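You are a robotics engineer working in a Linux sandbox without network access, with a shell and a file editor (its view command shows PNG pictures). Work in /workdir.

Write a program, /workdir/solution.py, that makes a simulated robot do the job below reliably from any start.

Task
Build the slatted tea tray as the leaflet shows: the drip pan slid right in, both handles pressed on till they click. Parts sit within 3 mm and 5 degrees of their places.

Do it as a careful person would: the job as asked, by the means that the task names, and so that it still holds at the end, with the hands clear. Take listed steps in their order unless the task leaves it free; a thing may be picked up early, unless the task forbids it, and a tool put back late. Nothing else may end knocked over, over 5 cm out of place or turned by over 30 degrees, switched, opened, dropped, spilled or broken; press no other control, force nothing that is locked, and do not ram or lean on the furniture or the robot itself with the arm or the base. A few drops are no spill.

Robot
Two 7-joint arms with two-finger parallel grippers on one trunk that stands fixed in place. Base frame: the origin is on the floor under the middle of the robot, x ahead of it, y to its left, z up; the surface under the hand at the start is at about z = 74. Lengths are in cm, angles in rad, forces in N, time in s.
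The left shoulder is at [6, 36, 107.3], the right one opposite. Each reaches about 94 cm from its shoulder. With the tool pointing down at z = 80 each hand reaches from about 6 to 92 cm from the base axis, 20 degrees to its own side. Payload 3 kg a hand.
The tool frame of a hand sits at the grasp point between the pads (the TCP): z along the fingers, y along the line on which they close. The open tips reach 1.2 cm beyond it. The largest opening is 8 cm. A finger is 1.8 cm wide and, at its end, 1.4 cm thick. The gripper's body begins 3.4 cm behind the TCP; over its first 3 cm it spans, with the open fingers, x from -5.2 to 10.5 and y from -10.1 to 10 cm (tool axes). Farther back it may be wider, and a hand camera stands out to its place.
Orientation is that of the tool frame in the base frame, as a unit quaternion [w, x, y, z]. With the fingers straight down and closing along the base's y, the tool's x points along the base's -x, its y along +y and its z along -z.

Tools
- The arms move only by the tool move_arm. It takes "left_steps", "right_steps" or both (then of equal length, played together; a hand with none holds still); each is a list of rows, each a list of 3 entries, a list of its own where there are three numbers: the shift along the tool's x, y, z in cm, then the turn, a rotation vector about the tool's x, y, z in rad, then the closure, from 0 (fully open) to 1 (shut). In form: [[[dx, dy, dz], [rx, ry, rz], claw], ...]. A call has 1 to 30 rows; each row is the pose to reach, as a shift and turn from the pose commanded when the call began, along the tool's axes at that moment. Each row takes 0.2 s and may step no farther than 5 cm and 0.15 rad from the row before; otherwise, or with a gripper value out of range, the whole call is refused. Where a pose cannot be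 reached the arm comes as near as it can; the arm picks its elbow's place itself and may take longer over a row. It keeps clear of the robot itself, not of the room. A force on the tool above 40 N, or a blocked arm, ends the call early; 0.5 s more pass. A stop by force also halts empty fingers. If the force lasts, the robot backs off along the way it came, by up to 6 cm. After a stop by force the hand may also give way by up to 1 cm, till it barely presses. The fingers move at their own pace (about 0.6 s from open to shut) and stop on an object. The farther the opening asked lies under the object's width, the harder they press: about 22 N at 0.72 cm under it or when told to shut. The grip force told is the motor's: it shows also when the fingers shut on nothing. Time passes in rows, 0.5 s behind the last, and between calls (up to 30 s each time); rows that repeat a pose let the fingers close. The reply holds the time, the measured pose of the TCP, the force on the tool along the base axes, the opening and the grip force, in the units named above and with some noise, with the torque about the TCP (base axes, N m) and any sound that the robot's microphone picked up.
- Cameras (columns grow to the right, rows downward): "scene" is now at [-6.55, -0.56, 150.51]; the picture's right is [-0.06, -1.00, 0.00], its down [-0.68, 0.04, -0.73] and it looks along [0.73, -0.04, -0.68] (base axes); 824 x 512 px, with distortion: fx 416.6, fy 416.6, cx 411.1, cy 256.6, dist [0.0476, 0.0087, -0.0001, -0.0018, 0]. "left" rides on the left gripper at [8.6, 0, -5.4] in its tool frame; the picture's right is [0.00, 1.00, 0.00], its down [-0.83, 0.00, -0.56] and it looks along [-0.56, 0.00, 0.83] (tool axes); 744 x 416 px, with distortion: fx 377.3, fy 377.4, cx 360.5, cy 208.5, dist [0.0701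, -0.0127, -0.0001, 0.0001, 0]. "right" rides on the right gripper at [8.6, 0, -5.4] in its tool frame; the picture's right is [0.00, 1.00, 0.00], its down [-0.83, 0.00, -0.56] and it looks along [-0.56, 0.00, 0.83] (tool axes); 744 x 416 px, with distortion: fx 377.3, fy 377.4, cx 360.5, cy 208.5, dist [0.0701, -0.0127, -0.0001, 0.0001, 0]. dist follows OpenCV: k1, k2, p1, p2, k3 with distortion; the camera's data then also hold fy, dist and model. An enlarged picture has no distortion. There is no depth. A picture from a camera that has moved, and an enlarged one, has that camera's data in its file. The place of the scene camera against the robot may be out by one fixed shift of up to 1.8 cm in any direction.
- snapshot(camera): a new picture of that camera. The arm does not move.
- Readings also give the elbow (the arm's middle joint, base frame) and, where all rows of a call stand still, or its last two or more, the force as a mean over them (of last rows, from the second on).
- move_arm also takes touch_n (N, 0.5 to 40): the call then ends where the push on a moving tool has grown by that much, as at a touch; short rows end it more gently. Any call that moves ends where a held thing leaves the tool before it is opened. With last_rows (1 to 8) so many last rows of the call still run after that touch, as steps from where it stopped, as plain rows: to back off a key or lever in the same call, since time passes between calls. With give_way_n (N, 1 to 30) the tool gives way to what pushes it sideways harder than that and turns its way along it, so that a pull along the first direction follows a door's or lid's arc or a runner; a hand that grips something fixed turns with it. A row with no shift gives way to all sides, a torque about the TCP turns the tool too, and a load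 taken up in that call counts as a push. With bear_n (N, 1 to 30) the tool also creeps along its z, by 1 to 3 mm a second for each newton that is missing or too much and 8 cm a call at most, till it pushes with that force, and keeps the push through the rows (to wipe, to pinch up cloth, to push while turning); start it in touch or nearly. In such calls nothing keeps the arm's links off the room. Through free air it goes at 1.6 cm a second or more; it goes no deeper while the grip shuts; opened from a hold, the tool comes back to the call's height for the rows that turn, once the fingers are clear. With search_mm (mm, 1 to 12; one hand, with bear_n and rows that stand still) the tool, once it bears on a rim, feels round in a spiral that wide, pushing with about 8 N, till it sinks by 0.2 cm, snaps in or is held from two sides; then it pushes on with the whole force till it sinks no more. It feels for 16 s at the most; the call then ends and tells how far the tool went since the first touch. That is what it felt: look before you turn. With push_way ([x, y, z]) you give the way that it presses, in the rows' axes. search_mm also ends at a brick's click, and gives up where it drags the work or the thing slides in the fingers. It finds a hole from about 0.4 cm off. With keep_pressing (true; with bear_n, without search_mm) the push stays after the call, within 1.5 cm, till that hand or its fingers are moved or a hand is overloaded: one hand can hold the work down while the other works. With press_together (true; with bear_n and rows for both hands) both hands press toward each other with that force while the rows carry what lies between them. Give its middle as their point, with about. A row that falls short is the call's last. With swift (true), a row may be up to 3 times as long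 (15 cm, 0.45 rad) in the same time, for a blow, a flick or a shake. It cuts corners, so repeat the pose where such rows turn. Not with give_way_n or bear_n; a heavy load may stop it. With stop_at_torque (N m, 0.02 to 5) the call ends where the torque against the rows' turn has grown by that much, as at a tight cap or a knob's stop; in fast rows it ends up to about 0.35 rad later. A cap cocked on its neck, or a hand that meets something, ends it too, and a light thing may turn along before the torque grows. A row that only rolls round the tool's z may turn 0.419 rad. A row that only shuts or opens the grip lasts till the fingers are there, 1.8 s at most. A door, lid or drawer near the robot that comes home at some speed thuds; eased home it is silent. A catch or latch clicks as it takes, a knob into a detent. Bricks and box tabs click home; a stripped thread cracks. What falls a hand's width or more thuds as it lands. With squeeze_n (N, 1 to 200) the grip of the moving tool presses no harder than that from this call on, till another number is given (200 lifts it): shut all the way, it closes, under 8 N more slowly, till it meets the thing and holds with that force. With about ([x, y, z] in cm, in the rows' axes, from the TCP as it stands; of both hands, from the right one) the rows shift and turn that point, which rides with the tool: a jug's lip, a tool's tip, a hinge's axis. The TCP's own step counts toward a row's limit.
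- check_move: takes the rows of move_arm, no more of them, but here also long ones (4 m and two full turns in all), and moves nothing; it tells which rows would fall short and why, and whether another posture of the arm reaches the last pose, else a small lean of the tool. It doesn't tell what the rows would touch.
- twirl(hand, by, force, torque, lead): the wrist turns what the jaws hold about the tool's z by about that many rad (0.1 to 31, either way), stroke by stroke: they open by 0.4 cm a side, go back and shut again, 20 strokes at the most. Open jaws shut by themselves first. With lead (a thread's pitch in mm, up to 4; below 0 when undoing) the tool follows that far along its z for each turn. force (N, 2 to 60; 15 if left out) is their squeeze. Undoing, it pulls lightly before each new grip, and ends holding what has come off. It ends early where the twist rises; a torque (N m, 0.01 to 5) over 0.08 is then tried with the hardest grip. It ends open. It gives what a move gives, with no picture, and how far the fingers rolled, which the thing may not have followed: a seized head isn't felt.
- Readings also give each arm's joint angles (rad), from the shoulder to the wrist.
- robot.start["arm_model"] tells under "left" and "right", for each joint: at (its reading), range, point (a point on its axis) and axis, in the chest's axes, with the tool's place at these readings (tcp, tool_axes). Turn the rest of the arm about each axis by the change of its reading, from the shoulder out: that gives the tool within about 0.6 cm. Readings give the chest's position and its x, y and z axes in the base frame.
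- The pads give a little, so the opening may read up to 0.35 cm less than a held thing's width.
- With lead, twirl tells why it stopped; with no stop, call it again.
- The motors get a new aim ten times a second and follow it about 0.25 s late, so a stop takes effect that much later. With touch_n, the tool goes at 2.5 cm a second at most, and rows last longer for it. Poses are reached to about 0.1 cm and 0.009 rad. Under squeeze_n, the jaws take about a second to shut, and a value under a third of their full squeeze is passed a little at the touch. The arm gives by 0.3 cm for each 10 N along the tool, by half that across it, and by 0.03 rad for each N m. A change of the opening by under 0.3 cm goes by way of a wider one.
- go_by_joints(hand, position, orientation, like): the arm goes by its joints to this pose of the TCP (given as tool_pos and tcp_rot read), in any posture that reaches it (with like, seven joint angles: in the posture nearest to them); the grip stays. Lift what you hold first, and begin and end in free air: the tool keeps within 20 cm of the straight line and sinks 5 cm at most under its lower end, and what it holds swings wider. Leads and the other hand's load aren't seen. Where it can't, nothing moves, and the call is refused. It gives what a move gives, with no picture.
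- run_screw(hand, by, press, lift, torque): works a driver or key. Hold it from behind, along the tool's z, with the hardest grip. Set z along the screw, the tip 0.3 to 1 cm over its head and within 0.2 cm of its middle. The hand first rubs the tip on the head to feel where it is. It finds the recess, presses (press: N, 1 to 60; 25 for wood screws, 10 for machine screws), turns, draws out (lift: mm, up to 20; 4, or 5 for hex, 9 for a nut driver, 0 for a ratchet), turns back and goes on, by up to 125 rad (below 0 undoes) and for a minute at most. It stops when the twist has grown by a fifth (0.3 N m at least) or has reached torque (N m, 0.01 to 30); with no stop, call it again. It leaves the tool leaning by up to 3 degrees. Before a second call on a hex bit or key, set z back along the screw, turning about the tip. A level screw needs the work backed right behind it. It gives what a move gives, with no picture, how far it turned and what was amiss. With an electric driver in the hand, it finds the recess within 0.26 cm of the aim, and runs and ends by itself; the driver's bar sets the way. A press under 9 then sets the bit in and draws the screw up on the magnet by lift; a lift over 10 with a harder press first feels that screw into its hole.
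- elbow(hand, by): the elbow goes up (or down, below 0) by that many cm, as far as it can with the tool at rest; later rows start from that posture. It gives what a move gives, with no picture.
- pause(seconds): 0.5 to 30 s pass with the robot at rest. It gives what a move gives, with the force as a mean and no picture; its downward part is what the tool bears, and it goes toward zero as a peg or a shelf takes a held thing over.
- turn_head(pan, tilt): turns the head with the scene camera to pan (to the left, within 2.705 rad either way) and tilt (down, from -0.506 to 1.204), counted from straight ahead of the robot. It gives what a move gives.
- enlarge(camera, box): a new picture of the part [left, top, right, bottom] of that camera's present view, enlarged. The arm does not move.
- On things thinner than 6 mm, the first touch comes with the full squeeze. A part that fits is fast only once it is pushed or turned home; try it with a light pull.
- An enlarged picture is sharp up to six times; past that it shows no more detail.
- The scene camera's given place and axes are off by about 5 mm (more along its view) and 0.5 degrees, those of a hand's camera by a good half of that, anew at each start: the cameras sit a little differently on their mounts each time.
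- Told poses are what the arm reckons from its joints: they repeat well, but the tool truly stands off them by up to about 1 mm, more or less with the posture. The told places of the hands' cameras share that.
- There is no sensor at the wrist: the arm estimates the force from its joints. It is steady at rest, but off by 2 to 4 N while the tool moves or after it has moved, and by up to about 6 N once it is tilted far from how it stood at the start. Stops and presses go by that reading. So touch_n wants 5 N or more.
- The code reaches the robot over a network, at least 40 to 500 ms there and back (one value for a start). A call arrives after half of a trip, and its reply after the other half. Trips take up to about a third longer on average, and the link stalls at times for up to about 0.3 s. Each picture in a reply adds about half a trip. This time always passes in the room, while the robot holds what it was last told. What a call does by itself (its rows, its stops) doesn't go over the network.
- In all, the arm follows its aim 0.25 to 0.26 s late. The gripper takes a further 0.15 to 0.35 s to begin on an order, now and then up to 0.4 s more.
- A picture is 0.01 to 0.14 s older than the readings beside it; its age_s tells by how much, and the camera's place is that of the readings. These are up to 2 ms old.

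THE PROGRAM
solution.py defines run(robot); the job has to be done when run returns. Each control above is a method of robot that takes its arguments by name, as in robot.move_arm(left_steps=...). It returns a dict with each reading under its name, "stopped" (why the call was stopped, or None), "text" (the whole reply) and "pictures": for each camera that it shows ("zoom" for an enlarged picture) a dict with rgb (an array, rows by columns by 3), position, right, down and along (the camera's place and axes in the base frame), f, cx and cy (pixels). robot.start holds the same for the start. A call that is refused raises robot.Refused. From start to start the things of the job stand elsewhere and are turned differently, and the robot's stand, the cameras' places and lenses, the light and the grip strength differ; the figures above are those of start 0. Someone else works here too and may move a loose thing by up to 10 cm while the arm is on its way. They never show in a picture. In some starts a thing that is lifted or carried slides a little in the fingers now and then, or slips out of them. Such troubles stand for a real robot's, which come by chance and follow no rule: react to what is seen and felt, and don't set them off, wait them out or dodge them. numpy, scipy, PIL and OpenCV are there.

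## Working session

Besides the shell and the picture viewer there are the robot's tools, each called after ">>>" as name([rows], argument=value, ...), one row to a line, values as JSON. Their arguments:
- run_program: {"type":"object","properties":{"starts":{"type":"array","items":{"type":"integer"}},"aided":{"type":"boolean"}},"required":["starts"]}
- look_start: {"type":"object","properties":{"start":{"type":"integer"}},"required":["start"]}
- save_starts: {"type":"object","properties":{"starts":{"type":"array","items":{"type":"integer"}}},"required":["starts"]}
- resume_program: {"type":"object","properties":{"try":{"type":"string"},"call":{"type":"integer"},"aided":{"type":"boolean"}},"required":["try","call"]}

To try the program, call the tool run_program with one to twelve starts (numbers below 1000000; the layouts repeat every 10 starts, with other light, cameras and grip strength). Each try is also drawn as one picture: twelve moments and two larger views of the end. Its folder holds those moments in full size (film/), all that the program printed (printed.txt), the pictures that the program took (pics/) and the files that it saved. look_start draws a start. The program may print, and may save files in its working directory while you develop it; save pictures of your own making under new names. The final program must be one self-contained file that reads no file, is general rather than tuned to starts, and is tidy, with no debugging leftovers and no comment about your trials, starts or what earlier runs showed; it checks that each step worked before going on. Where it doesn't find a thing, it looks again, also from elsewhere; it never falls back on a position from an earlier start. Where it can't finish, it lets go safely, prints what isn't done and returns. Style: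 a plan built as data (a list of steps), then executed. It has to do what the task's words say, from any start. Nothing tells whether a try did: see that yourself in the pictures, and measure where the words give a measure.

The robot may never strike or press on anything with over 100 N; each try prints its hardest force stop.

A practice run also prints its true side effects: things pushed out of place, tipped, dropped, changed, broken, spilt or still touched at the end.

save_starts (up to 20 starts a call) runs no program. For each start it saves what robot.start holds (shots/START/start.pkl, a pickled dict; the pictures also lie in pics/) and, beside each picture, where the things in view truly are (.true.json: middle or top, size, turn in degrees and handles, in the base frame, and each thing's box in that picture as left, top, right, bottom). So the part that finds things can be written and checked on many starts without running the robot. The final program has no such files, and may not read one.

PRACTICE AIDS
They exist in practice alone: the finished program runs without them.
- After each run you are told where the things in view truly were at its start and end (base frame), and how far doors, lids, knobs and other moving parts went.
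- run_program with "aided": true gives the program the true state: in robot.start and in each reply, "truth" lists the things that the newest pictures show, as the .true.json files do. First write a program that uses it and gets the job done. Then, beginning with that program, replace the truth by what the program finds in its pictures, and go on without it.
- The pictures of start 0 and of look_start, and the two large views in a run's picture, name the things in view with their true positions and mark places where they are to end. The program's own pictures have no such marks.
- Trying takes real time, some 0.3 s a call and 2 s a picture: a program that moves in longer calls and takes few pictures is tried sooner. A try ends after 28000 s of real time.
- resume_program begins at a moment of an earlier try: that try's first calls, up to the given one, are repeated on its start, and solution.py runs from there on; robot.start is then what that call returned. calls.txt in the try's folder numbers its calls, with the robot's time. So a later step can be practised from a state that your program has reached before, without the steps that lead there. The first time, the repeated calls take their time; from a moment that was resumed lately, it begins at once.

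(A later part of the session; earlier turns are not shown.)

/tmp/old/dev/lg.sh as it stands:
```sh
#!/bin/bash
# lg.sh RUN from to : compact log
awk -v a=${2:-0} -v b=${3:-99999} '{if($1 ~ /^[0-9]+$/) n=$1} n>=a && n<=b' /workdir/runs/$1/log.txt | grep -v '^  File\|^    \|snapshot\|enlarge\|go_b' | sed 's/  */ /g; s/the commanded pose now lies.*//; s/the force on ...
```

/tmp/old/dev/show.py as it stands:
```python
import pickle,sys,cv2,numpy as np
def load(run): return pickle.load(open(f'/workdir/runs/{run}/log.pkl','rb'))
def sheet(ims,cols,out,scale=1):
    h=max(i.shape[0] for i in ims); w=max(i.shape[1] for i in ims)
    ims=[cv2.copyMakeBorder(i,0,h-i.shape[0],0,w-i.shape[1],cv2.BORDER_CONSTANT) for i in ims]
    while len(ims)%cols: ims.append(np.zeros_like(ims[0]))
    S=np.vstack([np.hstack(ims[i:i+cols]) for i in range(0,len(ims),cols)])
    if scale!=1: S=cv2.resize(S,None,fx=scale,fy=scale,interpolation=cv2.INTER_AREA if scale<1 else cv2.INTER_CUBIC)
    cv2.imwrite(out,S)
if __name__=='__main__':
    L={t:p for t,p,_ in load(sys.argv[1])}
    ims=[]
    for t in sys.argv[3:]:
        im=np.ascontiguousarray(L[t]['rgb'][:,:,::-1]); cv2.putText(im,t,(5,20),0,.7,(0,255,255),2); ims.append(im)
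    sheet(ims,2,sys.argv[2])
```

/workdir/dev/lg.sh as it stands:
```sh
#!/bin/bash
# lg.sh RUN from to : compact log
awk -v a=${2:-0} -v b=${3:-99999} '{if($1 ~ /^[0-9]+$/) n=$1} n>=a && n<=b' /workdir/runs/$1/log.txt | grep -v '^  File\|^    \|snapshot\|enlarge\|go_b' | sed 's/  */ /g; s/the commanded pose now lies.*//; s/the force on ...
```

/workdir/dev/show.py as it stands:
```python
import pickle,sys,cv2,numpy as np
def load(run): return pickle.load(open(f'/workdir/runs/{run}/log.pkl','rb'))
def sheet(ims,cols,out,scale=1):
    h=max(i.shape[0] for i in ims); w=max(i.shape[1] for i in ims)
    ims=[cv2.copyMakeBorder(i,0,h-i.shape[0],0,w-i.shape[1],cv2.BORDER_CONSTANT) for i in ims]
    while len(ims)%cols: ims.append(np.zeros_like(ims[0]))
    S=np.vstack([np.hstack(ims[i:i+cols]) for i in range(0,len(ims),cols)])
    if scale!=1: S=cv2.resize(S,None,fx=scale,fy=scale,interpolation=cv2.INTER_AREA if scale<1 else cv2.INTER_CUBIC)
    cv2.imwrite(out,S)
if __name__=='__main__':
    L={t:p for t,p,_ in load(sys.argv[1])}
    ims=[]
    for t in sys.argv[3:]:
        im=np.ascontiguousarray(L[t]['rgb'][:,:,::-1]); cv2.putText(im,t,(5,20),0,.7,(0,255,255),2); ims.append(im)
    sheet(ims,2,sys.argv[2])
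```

View /workdir/pics/a.png

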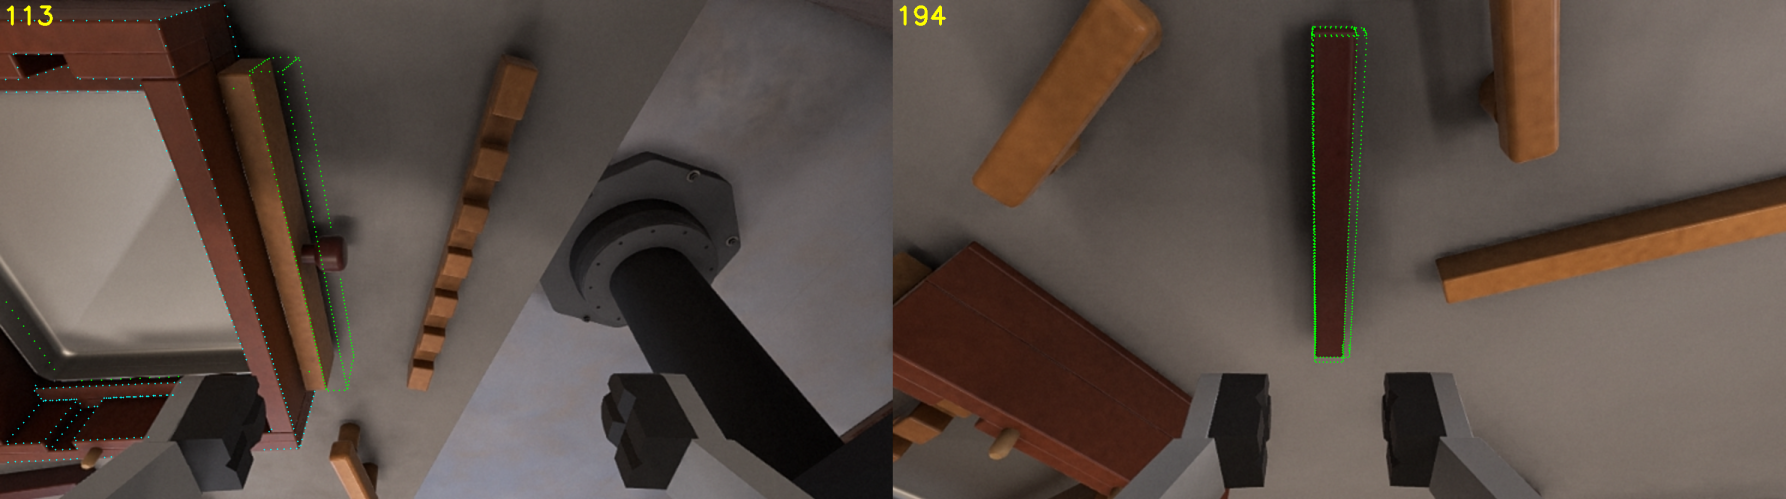

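>>> run_program(starts=[111,112,113,114,115,116,117,118,119,120,121,122])

```text
start 111: the program ran to its end; ended at 769 s after 369 calls; force stops 0; side effects: none; picture: runs/048_start111/film.png
truly, at the start (base frame, cm): tea tray frame middle [80.4, -7.0, 77.1], turned -102.0 degrees; drip pan middle [81.4, -36.2, 75.3], turned -100.0 degrees; notched bearer middle [58.9, -23.8, 74.9], turned 88.0 degrees; notched bearer middle [64.2, -35.6, 74.9], turned 100.0 degrees; dark slat middle [84.1, 7.9, 74.8], turned -96.0 degrees; pale slat middle [64.8, 8.9, 74.8], turned -87.0 degrees; dark slat middle [83.3, 12.7, 74.8], turned -101.0 degrees; pale slat middle [69.0, 20.1, 74.8], turned -93.0 degrees; dark slat middle [92.9, 20.5, 74.8], turned -106.0 degrees; pale slat middle [77.0, 26.2, 74.8], turned 66.0 degrees; tray handle middle [61.3, 2.3, 75.5], turned -70.0 degrees; tray handle middle [63.0, -7.6, 75.5], turned -23.0 degrees; needle case middle [58.0, 45.5, 72.9], turned -85.0 degrees
truly, at the end (base frame, cm): tea tray frame middle [77.4, -26.9, 77.1], turned -80.0 degrees; drip pan middle [75.0, -27.4, 75.8], turned -80.0 degrees; notched bearer middle [73.3, -27.6, 77.5], turned 100.0 degrees; notched bearer middle [81.5, -26.1, 77.5], turned 100.0 degrees; dark slat middle [77.1, -25.5, 78.5], turned -79.0 degrees; pale slat middle [76.6, -22.7, 78.5], turned -79.0 degrees; dark slat middle [76.1, -20.0, 78.5], turned -80.0 degrees; pale slat middle [77.6, -28.2, 78.5], turned -80.0 degrees; dark slat middle [78.1, -31.0, 78.5], turned -80.0 degrees; pale slat middle [78.6, -33.8, 78.5], turned -80.0 degrees; tray handle middle [79.2, -36.6, 80.8], turned -80.0 degrees; tray handle middle [75.6, -17.2, 80.8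], turned -80.0 degrees
truly, parts that move: kit box inner wall turns from 90 (shut) to 0 (open) degrees: -0 at the start, -0 to -0 on the way, -0 at the end
175 dark slat in notch 3: the fingers shut to 0.00 cm on what should be 1.3 cm wide
369 The tray is built.

start 112: the program ran to its end; ended at 733 s after 349 calls; force stops 0; side effects: none; picture: runs/048_start112/film.png
truly, at the start (base frame, cm): tea tray frame middle [80.8, -9.0, 77.1], turned -111.0 degrees; drip pan middle [81.6, -37.2, 75.3], turned -171.0 degrees; notched bearer middle [60.8, -18.8, 74.9], turned -92.0 degrees; notched bearer middle [64.5, -37.5, 74.9], turned 93.0 degrees; dark slat middle [85.1, 10.1, 74.8], turned -86.0 degrees; pale slat middle [67.0, 8.1, 74.8], turned 78.0 degrees; dark slat middle [83.5, 14.2, 74.8], turned -90.0 degrees; pale slat middle [64.1, 16.2, 74.8], turned -99.0 degrees; dark slat middle [92.4, 23.1, 74.8], turned 158.0 degrees; pale slat middle [65.8, 29.7, 74.8], turned -165.0 degrees; tray handle middle [63.0, -0.3, 75.5], turned 90.0 degrees; tray handle middle [63.4, -4.5, 75.5], turned -78.0 degrees; needle case middle [58.0, 45.5, 72.9], turned -85.0 degrees; wax tin middle [66.0, 46.5, 73.0], turned -90.0 degrees
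truly, at the end (base frame, cm): tea tray frame middle [78.5, -28.3, 77.1], turned -80.0 degrees; drip pan middle [76.2, -28.6, 75.8], turned -80.0 degrees; notched bearer middle [74.4, -29.0, 77.5], turned -80.0 degrees; notched bearer middle [82.6, -27.5, 77.5], turned 100.0 degrees; dark slat middle [78.2, -26.9, 78.5], turned -80.0 degrees; pale slat middle [77.7, -24.1, 78.5], turned 100.0 degrees; dark slat middle [77.2, -21.4, 78.5], turned -79.0 degrees; pale slat middle [78.7, -29.7, 78.5], turned -80.0 degrees; dark slat middle [79.2, -32.4, 78.5], turned 100.0 degrees; pale slat middle [79.7, -35.2, 78.5], turned 100.0 degrees; tray handle middle [80.2, -38.0, 80.8], turned 100.0 degrees; tray handle middle [76.7, -18.6, 80.8], turned -80.0 degrees
truly, parts that move: kit box inner wall turns from 90 (shut) to 0 (open) degrees: -0 at the start, -0 to -0 on the way, -0 at the end
199 pushing the dark slat with the left hand
349 The tray is built.

start 113: the program ran to its end; ended at 724 s after 332 calls; force stops 0; side effects: none; picture: runs/048_start113/film.png
truly, at the start (base frame, cm): tea tray frame middle [81.0, -14.0, 77.1], turned -81.0 degrees; drip pan middle [82.8, -40.6, 75.3], turned -93.0 degrees; notched bearer middle [60.6, -24.2, 74.9], turned 116.0 degrees; notched bearer middle [68.9, -24.0, 74.9], turned 91.0 degrees; dark slat middle [84.3, 1.1, 74.8], turned -95.0 degrees; pale slat middle [60.2, 1.6, 74.8], turned -47.0 degrees; dark slat middle [82.4, 9.2, 74.8], turned 67.0 degrees; pale slat middle [64.4, 9.9, 74.8], turned -96.0 degrees; dark slat middle [80.3, 20.5, 74.8], turned -153.0 degrees; pale slat middle [63.4, 17.7, 74.8], turned -127.0 degrees; tray handle middle [64.8, -6.4, 75.5],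 turned -93.0 degrees; tray handle middle [60.5, -12.4, 75.5], turned -83.0 degrees; needle case middle [58.0, 40.5, 72.9], turned -85.0 degrees; wax tin middle [66.0, 41.5, 73.0], turned -90.0 degrees; reel middle [75.0, 42.0, 73.2], turned -90.0 degrees
truly, at the end (base frame, cm): tea tray frame middle [77.4, -25.2, 77.1], turned -70.0 degrees; drip pan middle [75.2, -26.0, 75.8], turned -70.0 degrees; notched bearer middle [81.3, -23.7, 77.5], turned 110.0 degrees; notched bearer middle [73.5, -26.6, 77.5], turned 110.0 degrees; dark slat middle [78.9, -29.1, 78.5], turned -70.0 degrees; pale slat middle [76.0, -21.2, 78.5], turned -70.0 degrees; dark slat middle [76.9, -23.9, 78.5], turned 110.0 degrees; pale slat middle [77.9, -26.5, 78.5], turned -70.0 degrees; dark slat middle [75.0, -18.6, 78.5], turned 110.0 degrees; pale slat middle [79.7, -31.7, 78.5], turned 110.0 degrees; tray handle middle [80.8, -34.4, 80.8], turned -70.0 degrees; tray handle middle [74.0, -15.9, 80.8], turned -70.0 degrees
truly, parts that move: kit box inner wall turns from 90 (shut) to 0 (open) degrees: -0 at the start, -0 to -0 on the way, -0 at the end
169 dark slat in notch 3: the dark slat is no longer where it was
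332 The tray is built.

start 114: the program ran to its end; ended at 726 s after 387 calls; force stops 0; side effects: none; picture: runs/048_start114/film.png
truly, at the start (base frame, cm): tea tray frame middle [80.1, -10.1, 77.1], turned 78.0 degrees; drip pan middle [83.4, -39.3, 75.3], turned -88.0 degrees; notched bearer middle [59.4, -34.8, 74.9], turned -77.0 degrees; notched bearer middle [66.4, -19.9, 74.9], turned -85.0 degrees; dark slat middle [82.7, 6.5, 74.8], turned -94.0 degrees; pale slat middle [64.5, 8.0, 74.8], turned -77.0 degrees; dark slat middle [81.7, 12.3, 74.8], turned -79.0 degrees; pale slat middle [67.9, 19.7, 74.8], turned -86.0 degrees; dark slat middle [90.2, 23.9, 74.8], turned 71.0 degrees; pale slat middle [71.4, 25.3, 74.8], turned -105.0 degrees; tray handle middle [62.2, 2.3, 75.5], turned -80.0 degrees; tray handle middle [58.1, -4.2, 75.5], turned 117.0 degrees; needle case middle [58.0, 45.5, 72.9], turned -85.0 degrees; wax tin middle [66.0, 46.5, 73.0], turned -90.0 degrees; reel middle [75.0, 47.0, 73.2], turned -90.0 degrees; kit box inner wall middle [66.0, 56.9, 72.1], turned to -0.0 degrees (shut 90.0, open 0.0)
truly, at the end (base frame, cm): tea tray frame middle [77.6, -21.2, 77.1], turned -70.0 degrees; drip pan middle [75.4, -22.0, 75.8], turned -70.0 degrees; notched bearer middle [73.6, -22.6, 77.5], turned -70.0 degrees; notched bearer middle [81.5, -19.7, 77.5], turned -70.0 degrees; dark slat middle [82.7, 6.5, 74.8], turned -94.0 degrees; pale slat middle [64.5, 8.0, 74.8], turned -77.0 degrees; dark slat middle [59.5, -33.6, 74.6], turned -90.0 degrees; pale slat middle [67.9, 19.7, 74.8], turned -86.0 degrees; dark slat middle [90.2, 23.9, 74.8], turned 71.0 degrees; pale slat middle [71.4, 25.3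, 74.8], turned -105.0 degrees; tray handle middle [62.2, 2.3, 75.5], turned -80.0 degrees; tray handle middle [58.1, -4.2, 75.5], turned 117.0 degrees
truly, parts that move: kit box inner wall turns from 90 (shut) to 0 (open) degrees: -0 at the start, -0 to -0 on the way, -0 at the end
65 drip pan: the pan is no longer where it was
166 dark slat in notch 1: the part slipped out of the fingers
198 dark slat in notch 1: the dark slat in notch 1 does not settle
223 taking up the stray dark slat
227 dark slat in notch 1: the fingers shut to 0.00 cm on what should be 1.7 cm wide
252 taking up the stray dark slat
256 dark slat in notch 1: the fingers shut to 0.00 cm on what should be 1.7 cm wide
272 taking up the stray dark slat
276 dark slat in notch 1: the fingers shut to 0.00 cm on what should be 1.7 cm wide
301 taking up the stray dark slat
305 dark slat in notch 1: the fingers shut to 0.00 cm on what should be 1.7 cm wide
338 dark slat in notch 1: the dark slat in notch 1 does not settle
354 taking up the stray dark slat
375 dark slat in notch 1: the dark slat lies on another face than it seemed to
380 rolling the dark slat back
383 dark slat in notch 1: the dark slat is no longer where it was
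387 Not done: dark slat in notch 1, dark slat in notch 3, dark slat in notch 5, pale slat in notch 2, pale slat in notch 4, pale slat in notch 6, left handle, right handle

start 115: the program ran to its end; ended at 702 s after 356 calls; force stops 0; side effects: none; picture: runs/048_start115/film.png
truly, at the start (base frame, cm): tea tray frame middle [80.3, -16.2, 77.1], turned -177.0 degrees; drip pan middle [85.5, -44.2, 75.3], turned -162.0 degrees; notched bearer middle [59.9, -31.3, 74.9], turned -85.0 degrees; notched bearer middle [77.2, -30.2, 74.9], turned 3.0 degrees; dark slat middle [84.6, -1.4, 74.8], turned -62.0 degrees; pale slat middle [70.6, 4.9, 74.8], turned 3.0 degrees; dark slat middle [80.8, 13.6, 74.8], turned -115.0 degrees; pale slat middle [63.9, 10.3, 74.8], turned -159.0 degrees; dark slat middle [93.1, 22.1, 74.8], turned -111.0 degrees; pale slat middle [75.6, 25.9, 74.8], turned -99.0 degrees; tray handle middle [61.5, 1.1, 75.5], turned -88.0 degrees; tray handle middle [60.5, -11.9, 75.5], turned 30.0 degrees; needle case middle [58.0, 45.5, 72.9], turned -85.0 degrees; wax tin middle [66.0, 46.5, 73.0], turned -90.0 degrees; reel middle [75.0, 47.0, 73.2], turned -90.0 degrees
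truly, at the end (base frame, cm): tea tray frame middle [75.5, -28.1, 77.1], turned -80.0 degrees; drip pan middle [73.3, -28.5, 75.8], turned -80.0 degrees; notched bearer middle [79.7, -27.4, 77.5], turned -80.0 degrees; notched bearer middle [71.5, -28.8, 77.5], turned 100.0 degrees; dark slat middle [75.3, -26.7, 78.5], turned -80.0 degrees; pale slat middle [74.8, -24.0, 78.5], turned -80.0 degrees; dark slat middle [74.3, -21.2, 78.5], turned -80.0 degrees; pale slat middle [75.7, -29.4, 78.5], turned 100.0 degrees; dark slat middle [76.2, -32.2, 78.5], turned 100.0 degrees; pale slat middle [76.7, -34.9, 78.5], turned -80.0 degrees; tray handle middle [77.2, -37.8, 80.8], turned -79.0 degrees; tray handle middle [73.8, -18.4, 80.8], turned -80.0 degrees
truly, parts that move: kit box inner wall turns from 90 (shut) to 0 (open) degrees: -0 at the start, -0 to -0 on the way, -0 at the end
356 The tray is built.

start 116: the program ran to its end; ended at 642 s after 328 calls; force stops 0; side effects: none; picture: runs/048_start116/film.png
truly, at the start (base frame, cm): tea tray frame middle [79.8, -12.4, 77.1], turned -89.0 degrees; drip pan middle [82.0, -37.0, 75.3], turned -86.0 degrees; notched bearer middle [60.5, -28.3, 74.9], turned 96.0 degrees; notched bearer middle [66.2, -19.0, 74.9], turned -95.0 degrees; dark slat middle [80.9, 10.7, 74.8], turned -61.0 degrees; pale slat middle [63.9, 5.9, 74.8], turned -74.0 degrees; dark slat middle [87.1, 19.9, 74.8], turned 87.0 degrees; pale slat middle [65.3, 11.4, 74.8], turned -98.0 degrees; dark slat middle [81.1, 30.5, 74.8], turned -158.0 degrees; pale slat middle [69.7, 21.0, 74.8], turned 129.0 degrees; tray handle middle [63.4, -1.4, 75.5], turned 52.0 degrees; tray handle middle [58.5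, -7.8, 75.5], turned 97.0 degrees; needle case middle [58.0, 45.5, 72.9], turned -85.0 degrees; wax tin middle [66.0, 46.5, 73.0], turned -90.0 degrees; reel middle [75.0, 47.0, 73.2], turned -90.0 degrees; kit box inner wall middle [66.0, 56.9, 72.1], turned to -0.0 degrees (shut 90.0, open 0.0)
truly, at the end (base frame, cm): tea tray frame middle [78.1, -35.4, 77.1], turned -109.0 degrees; drip pan middle [76.0, -34.6, 75.8], turned -109.0 degrees; notched bearer middle [82.2, -36.7, 77.5], turned -109.0 degrees; notched bearer middle [74.2, -34.0, 77.5], turned -109.0 degrees; dark slat middle [80.5, -28.7, 78.5], turned -109.0 degrees; pale slat middle [79.5, -31.4, 78.5], turned -109.0 degrees; dark slat middle [76.8, -39.3, 78.5], turned 71.0 degrees; pale slat middle [77.8, -36.7, 78.5], turned -109.0 degrees; dark slat middle [78.6, -34.0, 78.5], turned 71.0 degrees; pale slat middle [75.9, -41.9, 78.5], turned 71.0 degrees; tray handle middle [74.9, -44.7, 80.8], turned -109.0 degrees; tray handle middle [81.4, -26.1, 80.8], turned 71.0 degrees
truly, parts that move: kit box inner wall turns from 90 (shut) to 0 (open) degrees: -0 at the start, -0 to -0 on the way, -0 at the end
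328 The tray is built.

start 117: the program ran to its end; ended at 832 s after 424 calls; force stops 0; side effects: none; picture: runs/048_start117/film.png
truly, at the start (base frame, cm): tea tray frame middle [81.7, -19.0, 77.1], turned -93.0 degrees; drip pan middle [82.8, -45.5, 75.3], turned -97.0 degrees; notched bearer middle [60.0, -40.2, 74.9], turned 108.0 degrees; notched bearer middle [66.9, -28.7, 74.9], turned -97.0 degrees; dark slat middle [85.5, -3.4, 74.8], turned -96.0 degrees; pale slat middle [63.0, -0.3, 74.8], turned -102.0 degrees; dark slat middle [85.8, 2.8, 74.8], turned -98.0 degrees; pale slat middle [68.6, 5.6, 74.8], turned -89.0 degrees; dark slat middle [80.3, 13.0, 74.8], turned -20.0 degrees; pale slat middle [70.9, 14.8, 74.8], turned 157.0 degrees; tray handle middle [61.2, -11.6, 75.5], turned -95.0 degrees; tray handle middle [68.7, -8.1, 75.5], turned -21.0 degrees; needle case middle [58.0, 35.5, 72.9], turned -85.0 degrees; wax tin middle [66.0, 36.5, 73.0], turned -90.0 degrees
truly, at the end (base frame, cm): tea tray frame middle [78.3, -34.8, 77.1], turned -81.0 degrees; drip pan middle [76.0, -35.2, 75.8], turned -81.0 degrees; notched bearer middle [82.5, -34.2, 77.5], turned 99.0 degrees; notched bearer middle [74.2, -35.5, 77.5], turned -81.0 degrees; dark slat middle [78.2, -33.5, 78.5], turned -81.0 degrees; pale slat middle [79.4, -41.7, 78.5], turned -81.0 degrees; dark slat middle [78.9, -39.1, 78.5], turned -81.0 degrees; pale slat middle [77.6, -30.7, 78.5], turned -81.0 degrees; dark slat middle [77.1, -28.0, 78.5], turned -81.0 degrees; pale slat middle [78.5, -36.3, 78.5], turned 99.0 degrees; tray handle middle [79.9, -44.5, 80.8], turned -81.0 degrees; tray handle middle [76.7, -25.1, 80.8],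 turned -81.0 degrees
truly, parts that move: kit box inner wall turns from 90 (shut) to 0 (open) degrees: -0 at the start, -0 to -0 on the way, -0 at the end
105 back bearer: the part slipped out of the fingers
257 pale slat in notch 2: the part slipped out of the fingers
262 pushing the frame with the right hand
335 pale slat in notch 4: it does not sit in its place
424 The tray is built.

start 118: the program ran to its end; ended at 600 s after 337 calls; force stops 0; side effects: none; picture: runs/048_start118/film.png
truly, at the start (base frame, cm): tea tray frame middle [80.2, -14.5, 77.1], turned -92.0 degrees; drip pan middle [80.2, -37.3, 75.3], turned 7.0 degrees; notched bearer middle [58.1, -26.9, 74.9], turned -85.0 degrees; notched bearer middle [62.9, -29.2, 74.9], turned -90.0 degrees; dark slat middle [82.4, -0.3, 74.8], turned -87.0 degrees; pale slat middle [66.2, 7.0, 74.8], turned 85.0 degrees; dark slat middle [86.8, 8.0, 74.8], turned -112.0 degrees; pale slat middle [61.3, 17.2, 74.8], turned -134.0 degrees; dark slat middle [77.3, 18.2, 74.8], turned 43.0 degrees; pale slat middle [69.8, 19.8, 74.8], turned 2.0 degrees; tray handle middle [64.2, -3.0, 75.5], turned 124.0 degrees; tray handle middle [66.1, -15.1, 75.5], turned 60.0 degrees; needle case middle [58.0, 40.5, 72.9], turned -85.0 degrees; wax tin middle [66.0, 41.5, 73.0], turned -90.0 degrees
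truly, at the end (base frame, cm): tea tray frame middle [77.4, -28.2, 77.1], turned -90.0 degrees; drip pan middle [74.9, -28.2, 75.8], turned -90.0 degrees; notched bearer middle [73.2, -28.2, 77.5], turned -90.0 degrees; notched bearer middle [81.5, -28.1, 77.5], turned -90.0 degrees; dark slat middle [77.3, -26.7, 78.5], turned -90.0 degrees; pale slat middle [77.3, -24.0, 78.5], turned 90.0 degrees; dark slat middle [77.4, -32.3, 78.5], turned -90.0 degrees; pale slat middle [77.3, -29.5, 78.5], turned 90.0 degrees; dark slat middle [77.3, -21.2, 78.5], turned -90.0 degrees; pale slat middle [77.4, -35.2, 78.5], turned -90.0 degrees; tray handle middle [77.4, -38.0, 80.8], turned 90.0 degrees; tray handle middle [77.3, -18.3, 80.8], turned -90.0 degrees
truly, parts that move: kit box inner wall turns from 90 (shut) to 0 (open) degrees: -0 at the start, -0 to -0 on the way, -0 at the end
337 The tray is built.

start 119: the program ran to its end; ended at 953 s after 456 calls; force stops 0; side effects: none; picture: runs/048_start119/film.png
truly, at the start (base frame, cm): tea tray frame middle [80.4, -10.9, 77.1], turned 99.0 degrees; drip pan middle [82.1, -37.9, 75.3], turned -10.0 degrees; notched bearer middle [58.9, -30.0, 74.9], turned 80.0 degrees; notched bearer middle [65.9, -24.5, 74.9], turned -100.0 degrees; dark slat middle [74.9, 4.6, 74.8], turned -81.0 degrees; pale slat middle [66.5, 9.0, 74.8], turned -91.0 degrees; dark slat middle [82.0, 10.9, 74.8], turned -89.0 degrees; pale slat middle [67.7, 15.9, 74.8], turned -96.0 degrees; dark slat middle [80.0, 22.7, 74.8], turned 163.0 degrees; pale slat middle [67.9, 21.4, 74.8], turned -94.0 degrees; tray handle middle [63.9, 2.2, 75.5], turned -144.0 degrees; tray handle middle [62.8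, -6.2, 75.5], turned -57.0 degrees; needle case middle [58.0, 45.5, 72.9], turned -85.0 degrees; wax tin middle [66.0, 46.5, 73.0], turned -90.0 degrees; reel middle [75.0, 47.0, 73.2], turned -90.0 degrees
truly, at the end (base frame, cm): tea tray frame middle [75.7, -21.0, 77.1], turned -59.0 degrees; drip pan middle [73.7, -22.1, 75.8], turned -59.0 degrees; notched bearer middle [72.1, -23.2, 77.5], turned 121.0 degrees; notched bearer middle [79.4, -18.9, 77.5], turned -59.0 degrees; dark slat middle [72.1, -15.0, 78.5], turned -60.0 degrees; pale slat middle [73.6, -17.5, 78.5], turned -60.0 degrees; dark slat middle [77.8, -24.7, 78.5], turned -60.0 degrees; pale slat middle [76.4, -22.3, 78.5], turned -60.0 degrees; dark slat middle [75.0, -19.9, 78.5], turned -60.0 degrees; pale slat middle [79.2, -27.1, 78.5], turned -60.0 degrees; tray handle middle [80.7, -29.5, 80.8], turned 121.0 degrees; tray handle middle [70.7, -12.6, 80.8], turned -59.0 degrees
truly, parts that move: kit box inner wall turns from 90 (shut) to 0 (open) degrees: -0 at the start, -0 to -0 on the way, -0 at the end
102 back bearer: the right hand did not get there (stopped in row 5 (right hand): the force on the tool changed by as much as was asked; the commanded pose now lies on the row's line, as far along as the tool got)
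118 taking up the stray bearer
348 pale slat in notch 6: the part slipped out of the fingers
364 taking up the stray pale slat
380 pale slat in notch 6: the pale slat lies on another face than it seemed to
385 rolling the pale slat back
456 The tray is built.

start 120: the program ran to its end; ended at 833 s after 388 calls; force stops 0; side effects: none; picture: runs/048_start120/film.png
truly, at the start (base frame, cm): tea tray frame middle [81.6, -9.5, 77.1], turned -89.0 degrees; drip pan middle [80.8, -42.9, 75.3], turned 93.0 degrees; notched bearer middle [61.2, -31.4, 74.9], turned -93.0 degrees; notched bearer middle [77.8, -28.1, 74.9], turned 168.0 degrees; dark slat middle [82.3, 5.6, 74.8], turned -85.0 degrees; pale slat middle [67.1, 8.2, 74.8], turned 90.0 degrees; dark slat middle [82.8, 14.5, 74.8], turned 97.0 degrees; pale slat middle [69.9, 21.9, 74.8], turned 172.0 degrees; dark slat middle [82.7, 19.4, 74.8], turned 79.0 degrees; pale slat middle [61.2, 24.6, 74.8], turned 37.0 degrees; tray handle middle [58.1, -1.9, 75.5], turned 17.0 degrees; tray handle middle [66.4, -7.7, 75.5], turned -48.0 degrees; needle case middle [58.0, 45.5, 72.9], turned -85.0 degrees; wax tin middle [66.0, 46.5, 73.0], turned -90.0 degrees; reel middle [75.0, 47.0, 73.2], turned -90.0 degrees
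truly, at the end (base frame, cm): tea tray frame middle [76.6, -28.1, 77.1], turned -90.0 degrees; drip pan middle [74.3, -28.0, 75.8], turned -90.0 degrees; notched bearer middle [80.9, -28.1, 77.5], turned -90.0 degrees; notched bearer middle [72.5, -28.2, 77.5], turned -90.0 degrees; dark slat middle [76.6, -32.3, 78.5], turned -89.0 degrees; pale slat middle [76.5, -24.0, 78.5], turned 91.0 degrees; dark slat middle [76.6, -26.7, 78.5], turned 91.0 degrees; pale slat middle [76.6, -29.5, 78.5], turned 90.0 degrees; dark slat middle [76.6, -21.1, 78.5], turned 91.0 degrees; pale slat middle [76.7, -35.1, 78.5], turned -89.0 degrees; tray handle middle [76.7, -37.9, 80.8], turned -89.0 degrees; tray handle middle [76.6, -18.2, 80.8], turned -90.0 degrees
truly, parts that move: kit box inner wall turns from 90 (shut) to 0 (open) degrees: -0 at the start, -0 to -0 on the way, -0 at the end
39 drip pan: the pan is no longer where it was
388 The tray is built.

start 121: the program ran to its end; ended at 650 s after 364 calls; force stops 0; side effects: none; picture: runs/048_start121/film.png
truly, at the start (base frame, cm): tea tray frame middle [80.4, -7.0, 77.1], turned -102.0 degrees; drip pan middle [81.4, -36.2, 75.3], turned -100.0 degrees; notched bearer middle [58.9, -23.8, 74.9], turned 88.0 degrees; notched bearer middle [64.2, -35.6, 74.9], turned 100.0 degrees; dark slat middle [84.1, 7.9, 74.8], turned -96.0 degrees; pale slat middle [64.8, 8.9, 74.8], turned -87.0 degrees; dark slat middle [83.3, 12.7, 74.8], turned -101.0 degrees; pale slat middle [69.0, 20.1, 74.8], turned -93.0 degrees; dark slat middle [92.9, 20.5, 74.8], turned -106.0 degrees; pale slat middle [77.0, 26.2, 74.8], turned 66.0 degrees; tray handle middle [61.3, 2.3, 75.5],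 turned -70.0 degrees; tray handle middle [63.0, -7.6, 75.5], turned -23.0 degrees; needle case middle [58.0, 45.5, 72.9], turned -85.0 degrees
truly, at the end (base frame, cm): tea tray frame middle [76.9, -25.3, 77.1], turned -80.0 degrees; drip pan middle [74.6, -25.6, 75.8], turned -80.0 degrees; notched bearer middle [81.1, -24.5, 77.5], turned 100.0 degrees; notched bearer middle [72.8, -26.0, 77.5], turned 100.0 degrees; dark slat middle [76.6, -23.9, 78.5], turned -80.0 degrees; pale slat middle [76.2, -21.1, 78.5], turned -80.0 degrees; dark slat middle [75.6, -18.3, 78.5], turned -80.0 degrees; pale slat middle [77.1, -26.6, 78.5], turned -80.0 degrees; dark slat middle [77.6, -29.4, 78.5], turned -80.0 degrees; pale slat middle [78.1, -32.1, 78.5], turned -80.0 degrees; tray handle middle [78.6, -35.0, 80.8], turned -80.0 degrees; tray handle middle [75.2, -15.6, 80.8], turned -80.0 degrees
truly, parts that move: kit box inner wall turns from 90 (shut) to 0 (open) degrees: -0 at the start, -0 to -0 on the way, -0 at the end
91 back bearer: the right hand did not get there (stopped in row 5 (right hand): the force on the tool changed by as much as was asked; the commanded pose now lies on the row's line, as far along as the tool got)
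364 The tray is built.

start 122: the program ran to its end; ended at 920 s after 479 calls; force stops 0; side effects: none; picture: runs/048_start122/film.png
truly, at the start (base frame, cm): tea tray frame middle [80.8, -9.0, 77.1], turned -111.0 degrees; drip pan middle [81.6, -37.2, 75.3], turned -171.0 degrees; notched bearer middle [60.8, -18.8, 74.9], turned -92.0 degrees; notched bearer middle [64.5, -37.5, 74.9], turned 93.0 degrees; dark slat middle [85.1, 10.1, 74.8], turned -86.0 degrees; pale slat middle [67.0, 8.1, 74.8], turned 78.0 degrees; dark slat middle [83.5, 14.2, 74.8], turned -90.0 degrees; pale slat middle [64.1, 16.2, 74.8], turned -99.0 degrees; dark slat middle [92.4, 23.1, 74.8], turned 158.0 degrees; pale slat middle [65.8, 29.7, 74.8], turned -165.0 degrees; tray handle middle [63.0, -0.3, 75.5], turned 90.0 degrees; tray handle middle [63.4, -4.5, 75.5], turned -78.0 degrees; needle case middle [58.0, 45.5, 72.9], turned -85.0 degrees; wax tin middle [66.0, 46.5, 73.0], turned -90.0 degrees; reel middle [75.0, 47.0, 73.2], turned -90.0 degrees
truly, at the end (base frame, cm): tea tray frame middle [75.5, -23.7, 77.1], turned -90.0 degrees; drip pan middle [73.2, -23.8, 75.8], turned -90.0 degrees; notched bearer middle [79.8, -23.6, 77.5], turned -90.0 degrees; notched bearer middle [71.4, -23.7, 77.5], turned 90.0 degrees; dark slat middle [75.5, -22.2, 78.5], turned -90.0 degrees; pale slat middle [75.5, -19.4, 78.5], turned 91.0 degrees; dark slat middle [75.5, -16.6, 78.5], turned -90.0 degrees; pale slat middle [75.6, -30.6, 78.5], turned 91.0 degrees; dark slat middle [75.5, -27.8, 78.5], turned 91.0 degrees; pale slat middle [75.5, -25.0, 78.5], turned 90.0 degrees; tray handle middle [75.6, -33.5, 80.8], turned 90.0 degrees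; tray handle middle [75.4, -13.8, 80.8], turned -90.0 degrees
truly, parts that move: kit box inner wall turns from 90 (shut) to 0 (open) degrees: -0 at the start, -0 to -0 on the way, -0 at the end
70 drip pan: the part slipped out of the fingers
202 dark slat in notch 1: it does not sit in its place
218 taking up the stray dark slat
225 dark slat in notch 1: the stray dark slat does not lie in the open yet
272 pushing the dark slat with the left hand
340 pale slat in notch 4: the part slipped out of the fingers
348 pale slat in notch 4: the pale slat lies on another face than it seemed to
408 rolling the pale slat back
479 The tray is built.
```

```bash
cd /workdir; for s in 111 118; do grep "^##.*drip pan\|frame with" runs/048_start$s/log.txt | cut -c1-120; done; awk '{if($1=="##") n=$2} n>=160' runs/048_start114/log.txt | grep "^##" | cut -c1-150; dev/lg.sh 048_start114 160 168 150
```

```text
## 36 moving the frame with the right hand
## 73 moving: drip pan [ 0.03 -0.06 -0.04 -0.   -0.02 -0.09] 0.94
## 73 moving the frame with the right hand
## 87 moving: drip pan [ 0.06  0.01 -0.11  0.    0.07  0.08] 0.97
## 365 moving: drip pan [ 0.02 -0.13 -0.21  0.    0.33  0.11] 0.98
## 48 moving the frame with the right hand
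## 84 moving: drip pan [-0.04 -0.04 -0.04 -0.   -0.35 -0.13] 0.91
## 84 moving the frame with the right hand
## 98 moving: drip pan [ 0.03 -0.   -0.09 -0.    0.24  0.09] 0.97
## 333 moving: drip pan [-0.05 -0.13 -0.2   0.    0.14 -0.06] 0.96
## 164 moving: held [-0.3   0.08 -0.02 -0.03 -0.62 -0.03] 0.9187167684134674
## 166 dark slat in notch 1: the part slipped out of the fingers
## 174 moving: dark slat in notch 1 [ 0.07 -0.02 -0.07  0.   -0.85  0.32] 0.2
## 182 moving: stray (0, array([ 74.85, -14.21,  78.22,  -0.  ,  -4.42,  18.84])) 0.26205807951844245
## 191 moving: stray (0, array([  74.74,  -14.16,   77.99,    0.  ,    0.65, -158.84])) 0.3093789130212584
## 198 moving: dark slat in notch 1 [ 0.14 -0.04 -0.1  -0.   -0.62 -0.21] 0.41
## 198 dark slat in notch 1: the dark slat in notch 1 does not settle
## 206 moving: dark slat in notch 1 [ 0.14 -0.04 -0.06 -0.   -0.34 -0.19] 0.4
## 214 moving: stray (0, array([ 75.13, -14.55,  78.37,  -0.  ,  -2.29,  19.46])) 0.24966274451959589
## 223 moving: stray (0, array([ 75.87, -14.17,  78.07,   0.  ,   2.02,  20.08])) 0.34357862517057863
## 223 taking up the stray dark slat
## 227 dark slat in notch 1: the fingers shut to 0.00 cm on what should be 1.7 cm wide
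## 235 moving: dark slat in notch 1 [ 0.15 -0.04 -0.11 -0.   -0.71  0.19] 0.26
## 243 moving: stray (0, array([ 75.59, -14.13,  77.98,   0.  ,   4.63,  21.26])) 0.25231154321372096
## 252 moving: stray (0, array([ 75.84, -14.13,  78.08,   0.  ,   2.37,  19.65])) 0.33565981232607733
## 252 taking up the stray dark slat
## 256 dark slat in notch 1: the fingers shut to 0.00 cm on what should be 1.7 cm wide
## 264 moving: dark slat in notch 1 [ 0.17  0.01 -0.11  0.   -0.84  0.14] 0.37
## 272 moving: stray (0, array([ 74.44, -14.65,  78.03,   0.  ,  -4.84,  19.43])) 0.3700027255718337
## 272 taking up the stray dark slat
## 276 dark slat in notch 1: the fingers shut to 0.00 cm on what should be 1.7 cm wide
## 284 moving: dark slat in notch 1 [ 0.14  0.02 -0.03  0.   -0.32  0.2 ] 0.38
## 292 moving: stray (0, array([ 74.72, -14.67,  78.08,   0.  ,  -2.52,  19.43])) 0.2780592223251523
## 301 moving: stray (0, array([ 75.83, -14.14,  78.03,   0.  ,   2.68,  20.83])) 0.341654171174806
## 301 taking up the stray dark slat
## 305 dark slat in notch 1: the fingers shut to 0.00 cm on what should be 1.7 cm wide
## 314 moving: dark slat in notch 1 [ 0.14 -0.03 -0.12 -0.   -0.88  0.53] 0.3
## 322 moving: stray (0, array([ 75.71, -14.13,  78.22,   0.  ,   3.37,  19.74])) 0.22524112780225308
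## 331 moving: stray (0, array([ 75.04, -14.41,  77.89,   0.  ,  -0.27,  20.03])) 0.36640836477595273
## 338 moving: dark slat in notch 1 [-0.08 -0.15 -0.01  0.   -0.5  -1.07] 0.39
## 338 dark slat in notch 1: the dark slat in notch 1 does not settle
## 346 moving: dark slat in notch 1 [ 0.15  0.03 -0.04  0.   -0.02  0.47] 0.29
## 354 moving: stray (0, array([  74.61,  -13.77,   78.41,   -0.  ,   -0.1 , -161.76])) 0.43549890626258103
## 354 taking up the stray dark slat
## 369 moving: drip pan [-0.06 -0.05 -0.15  0.    0.55 -0.24] 0.94
## 371 moving: back bearer [-0.07  0.04 -0.02  0.    0.15  0.  ] 0.95
## 373 moving: front bearer [-0.08  0.02 -0.07  0.    0.08 -0.07] 0.91
## 375 dark slat in notch 1: the dark slat lies on another face than it seemed to
## 380 rolling the dark slat back
## 383 dark slat in notch 1: the dark slat is no longer where it was
## 387 Not done: dark slat in notch 1, dark slat in notch 3, dark slat in notch 5, pale slat in notch 2, pale slat in notch 4, pale slat in notch 6, l
160 r move 1 [65.64 14.01 76.58 0.01 0.11 14.7 ] w 1.16 F [1.0, 0.3, 2.3] t 304.5 
161 r move 17 [ 74.9 -14.33 86.76 -0.08 -0.45 20.85] w 1.16 F [1.9, 1.2, -1.5] t 308.6 
163 r move 1 [ 74.28 -14.5 85.75 0.23 -0.04 20.73] w 1.16 F [1.3, 1.4, -1.4] t 309.8 
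## 164 moving: held [-0.3 0.08 -0.02 -0.03 -0.62 -0.03] 0.9187167684134674
 fit 164 frame [ 77.41 -20.7 74.17 0. 0. -69.56] [0.91 0.99 1. ] 310
165 r move 4 [ 75.38 -14.11 82.71 -0.19 -3.58 20.76] w 1.16 F [1.1, 1.6, 1.9] t 311.5 
166 r move 14 [ 75.11 -14.14 81.43 0.02 -1.17 20.51] w 0.0 F [2.3, 0.9, 0.8] t 314.9 stopped in row 14 (right hand): the held thing left the tool; the
## 166 dark slat in notch 1: the part slipped out of the fingers
167 r move 1 [ 75.11 -14.13 81.43 0.02 -1.17 20.51] w 0.82 F [2.4, 0.9, 0.9] t 316.1 
168 r move 5 [ 75. -14.17 85.46 -0.09 -1.15 20.51] w 0.82 F [-0.5, 0.4, 0.8] t 317.6 
```

```bash
cd /workdir; python3 dev/ov.py 048_start114 174r,198r,235r,346r,375,383 0.55 2; dev/lg.sh 048_start114 191 198 130; dev/lg.sh 048_start114 223 228 130; dev/lg.sh 048_start114 331 337 130;  dev/lg.sh 048_start114 354 387 130
```

```text
## 191 moving: stray (0, array([ 74.74, -14.16, 77.99, 0. , 0.65, -158.84])) 0.3093789130212584
 fit 185 dark slat [ 74.74 -14.16 77.99 0. 0.65 -158.84] [ 0.47 0.52 -0.2 ] 307
 fit 187 dark slat [ 74.74 -14.16 77.99 0. 0.65 -158.84] [0.18 0.3 0.05] 324
 fit 189 dark slat [ 74.74 -14.16 77.99 0. 0.65 -158.84] [ 0.3 0.17 -0.06] 317
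 fit 191 dark slat [ 74.74 -14.16 77.99 0. 0.65 -158.84] [0.21 0.4 0.2 ] 322
192 r move 21 [ 75. -14.17 83.22 0.32 -0.17 20.39] w 3.81 F [1.3, 1.2, 2.1] t 363.7 
193 r move 9 {'touch_n': 8.0} [ 75.02 -14.16 80.6 -0.21 0.15 20.51] w 3.81 F [1.1, 1.6, 2.8] t 366.1 
194 r move 1 [ 75.02 -14.08 80.8 -0.11 0.02 20.51] w 0.0 F [0.4, 3.1, 4.9] t 367.9 
195 r move 16 {'touch_n': 20.0} [ 75.96 -16.33 81.23 0.09 -0.13 20.51] w 0.0 F [-3.6, 5.1, 14.9] t 371.7 
196 r move 2 [ 75.85 -16.38 84.63 0.09 -0.13 20.51] w 0.0 F [0.0, 3.2, 0.2] t 372.6 
197 r move 3 [ 73.86 -21.7 91.51 -0.1 0.13 17.02] w 7.99 F [0.3, 3.4, 0.9] t 373.8 
 fit 198 frame [ 77.62 -21.04 74.17 0. 0. -69.7 ] [0.85 0.89 0.84] 553
 fit 198 dark slat [ 75.34 -14.46 77.67 0. -0.62 20.09] [0.41 0.43 0. ] 259
## 198 moving: dark slat in notch 1 [ 0.14 -0.04 -0.1 -0. -0.62 -0.21] 0.41
## 198 dark slat in notch 1: the dark slat in notch 1 does not settle
## 223 moving: stray (0, array([ 75.87, -14.17, 78.07, 0. , 2.02, 20.08])) 0.34357862517057863
 fit 217 dark slat [ 75.87 -14.17 78.07 0. 2.02 20.08] [0.38 0.46 0.03] 307
 fit 219 dark slat [ 75.87 -14.17 78.07 0. 2.02 20.08] [0.16 0.27 0. ] 323
 fit 221 dark slat [ 75.87 -14.17 78.07 0. 2.02 20.08] [0.25 0.31 0.02] 323
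 fit 223 dark slat [ 75.87 -14.17 78.07 0. 2.02 20.08] [ 0.21 0.27 -0.02] 322
## 223 taking up the stray dark slat
224 r move 22 [ 75.97 -14.46 87.66 15.01 1.15 19.55] w 3.57 F [1.1, 0.8, 0.7] t 423.7 
225 r move 2 [ 76.05 -14.41 82.91 14.99 1.01 19.76] w 3.57 F [1.5, 1.0, 2.9] t 424.7 
226 r move 5 {'touch_n': 10.0} [ 76.08 -14.49 80.24 15.01 1.03 20.47] w 3.57 F [-1.1, 0.2, 3.3] t 426.3 
227 r move 1 [ 76.19 -14.41 80.72 14.93 0.58 20.41] w 0.0 F [-1.0, 1.0, 12.6] t 427.5 
## 227 dark slat in notch 1: the fingers shut to 0.00 cm on what should be 1.7 cm wide
228 r move 1 [ 76.21 -14.43 80.73 15.04 0.56 20.41] w 0.82 F [0.0, -0.1, 5.8] t 429.1 
## 331 moving: stray (0, array([ 75.04, -14.41, 77.89, 0. , -0.27, 20.03])) 0.36640836477595273
 fit 325 dark slat [ 75.04 -14.41 77.89 0. -0.27 20.03] [0.59 0.57 0.05] 307
 fit 327 dark slat [ 75.04 -14.41 77.89 0. -0.27 20.03] [0.12 0.27 0.11] 324
 fit 329 dark slat [ 75.04 -14.41 77.89 0. -0.27 20.03] [ 0.51 0.3 -0.04] 319
 fit 331 dark slat [ 75.04 -14.41 77.89 0. -0.27 20.03] [0.35 0.4 0.22] 322
332 r move 21 [ 75.21 -14.49 83.18 0.23 -0.04 20.15] w 3.77 F [0.0, 1.5, 2.0] t 622.0 
333 r move 9 {'touch_n': 8.0} [ 75.21 -14.48 80.63 0.23 -0.04 20.15] w 3.77 F [-0.1, 2.9, 3.0] t 624.4 
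334 r move 1 [ 75.21 -14.47 80.81 0.21 -0.15 20.28] w 0.0 F [0.0, 2.8, 6.3] t 625.8 
335 r move 16 {'touch_n': 20.0} [ 74.6 -12.7 80.97 -0.36 -0.05 20.04] w 0.0 F [-0.6, -4.8, 8.9] t 629.6 
336 r move 2 [ 74.45 -12.33 84.52 -0.21 0.15 20.17] w 0.0 F [0.6, 1.4, -1.0] t 630.6 
337 r move 4 [ 74. -21.71 91.59 0.24 0.09 13.21] w 7.99 F [0.6, 2.0, 1.5] t 632.0 
## 354 moving: stray (0, array([ 74.61, -13.77, 78.41, -0. , -0.1 , -161.76])) 0.43549890626258103
 fit 348 dark slat [ 74.61 -13.77 78.41 -0. -0.1 -161.76] [0.33 0.7 0.07] 311
 fit 350 dark slat [ 74.61 -13.77 78.41 -0. -0.1 -161.76] [ 0.25 0.47 -0.11] 330
 fit 352 dark slat [ 74.61 -13.77 78.41 -0. -0.1 -161.76] [0.54 0.14 0.01] 312
 fit 354 dark slat [ 74.61 -13.77 78.41 -0. -0.1 -161.76] [0.42 0.36 0.01] 322
## 354 taking up the stray dark slat
355 r move 7 [ 74.74 -14.11 87.76 -15.19 0.32 -161.94] w 3.54 F [-0.7, 2.1, 0.5] t 661.3 
356 r move 2 [ 74.68 -14.06 82.89 -15.25 -0.01 -161.89] w 3.54 F [0.9, 0.9, 1.7] t 662.2 
357 r move 5 {'touch_n': 10.0} [ 74.69 -14.07 80.17 -15.25 -0.01 -161.89] w 3.54 F [-0.2, 0.9, 2.9] t 663.9 
358 r move 1 [ 74.69 -14.1 80.29 -15.23 0.1 -161.91] w 1.46 F [0.8, 0.5, 4.5] t 665.0 
359 r move 26 [ 67.65 -22.9 82.57 -8.2 0.59 68.55] w 1.46 F [0.0, 2.4, 0.9] t 670.9 
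360 r move 26 [ 60.11 -33.19 77.19 -0.57 -0.02 -78.72] w 1.46 F [0.8, 4.5, 2.2] t 676.7 
361 r move 3 [ 59.48 -33.99 77.01 -0. -0.16 -89.84] w 1.46 F [1.1, 2.9, 1.1] t 677.9 
362 r move 4 {'touch_n': 10.0} [ 59.54 -33.96 75.99 -0. -0.16 -89.84] w 1.46 F [-0.4, 2.4, 0.9] t 679.3 
363 r move 1 [ 59.54 -33.95 75.99 -0. -0.16 -89.84] w 3.57 F [0.1, 2.3, 1.0] t 680.4 
364 r move 16 [ 65. -25.06 96.06 0.11 0.23 -0.11] w 3.57 F [-0.3, 0.0, 0.7] t 684.2 
 survey real 1171 cpu 90 frame [ 77.82 -21.18 -69.44] pale s[71,25,165] pale s[64,8,13] dark s[90,24,161] pale s[68,20,5] dark s[6
368 r move 15 [ 64.44 -30.21 88.54 0. 0. 109.7 ] w 7.99 F [-0.2, 0.6, 1.9] t 694.2 
 fit 369 frame [ 77.7 -21.12 74.17 0. 0. -69.92] [0.92 0.66 0.63] 254
 fit 369 pan [ 69.55 -24.03 74.52 0. 0.55 -70.16] [0.94 0.81 0.71] 198
 fit 369 pan [ 68.44 -24.51 74.61 0. 0.48 -70.1 ] [ 0.44 -0. -0.03] 250
## 369 moving: drip pan [-0.06 -0.05 -0.15 0. 0.55 -0.24] 0.94
370 r move 4 [ 76.3 -25.55 90.64 0.32 -0.05 109.54] w 7.99 F [-2.1, 3.0, 0.6] t 695.8 
 fit 371 frame [ 77.68 -21.11 74.17 0. 0. -69.86] [0.92 0.98 0.94] 577
 fit 371 bearer [ 81.64 -19.58 76.75 0. 0.15 -69.85] [0.95 0.65 0.65] 403
## 371 moving: back bearer [-0.07 0.04 -0.02 0. 0.15 0. ] 0.95
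372 r move 2 [ 81.63 -23.66 90.67 0. 0. 110.52] w 7.99 F [-1.5, 1.2, 1.1] t 697.3 
 fit 373 frame [ 77.68 -21.15 74.17 0. 0. -69.81] [0.89 0.96 0.98] 587
 fit 373 bearer [ 73.73 -22.52 76.7 0. 0.08 -69.89] [0.91 0.9 0.9 ] 406
## 373 moving: front bearer [-0.08 0.02 -0.07 0. 0.08 -0.07] 0.91
374 r move 8 [ 59.5 -33.72 83.96 0.16 -0.32 90.32] w 2.55 F [-1.0, 2.0, 2.1] t 700.0 
 fit 375 ('dark slat', 90) [ 59.57 -33.45 74.17 0. 0. -90.18] [0.93 0.87 0.29] 329
 sides {'dark slat': 0.93, 90: 1.8}
## 375 dark slat in notch 1: the dark slat lies on another face than it seemed to
376 r move 1 [ 59.5 -33.71 83.98 0.16 -0.32 90.32] w 3.37 F [-0.7, 2.0, 2.0] t 701.6 
377 r move 4 [ 59.56 -33.78 88.01 0.16 -0.32 90.32] w 3.37 F [0.0, 0.5, -1.4] t 703.0 
378 r move 13 [ 64.98 -24.98 95.96 -0.11 -0.23 -0.23] w 3.37 F [-0.1, 0.7, 0.2] t 706.2 
 survey real 1201 cpu 93 frame [ 77.82 -21.17 -69.43] pale s[71,25,165] pale s[64,8,13] dark s[90,24,161] dark s90[60,-33,90] pale
## 380 rolling the dark slat back
382 r move 16 [ 59.51 -39.43 83.26 -0.04 -18.14 89.76] w 2.65 F [-1.9, 2.6, 0.5] t 717.4 
 fit 383 ('dark slat', 90) [ 59.55 -33.64 74.17 0. 0. 89.98] [0.72 0.24 0. ] 246
 sides {90: 0.96, 'dark slat': 0.56}
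## 383 dark slat in notch 1: the dark slat is no longer where it was
384 r move 1 [ 59.51 -39.41 83.29 -0.04 -17.98 89.76] w 3.47 F [-1.8, 2.2, 0.9] t 719.1 
385 r move 4 [ 59.53 -40.67 87.06 -0.04 -17.98 89.76] w 3.47 F [-3.0, 0.8, 0.0] t 720.4 
386 r move 15 [ 65.02 -24.99 96. -0.11 0.23 -0. ] w 3.47 F [-1.4, -0.1, -0.3] t 724.0 
## 387 Not done: dark slat in notch 1, dark slat in notch 3, dark slat in notch 5, pale slat in notch 2, pale slat in notch 4, pal
```

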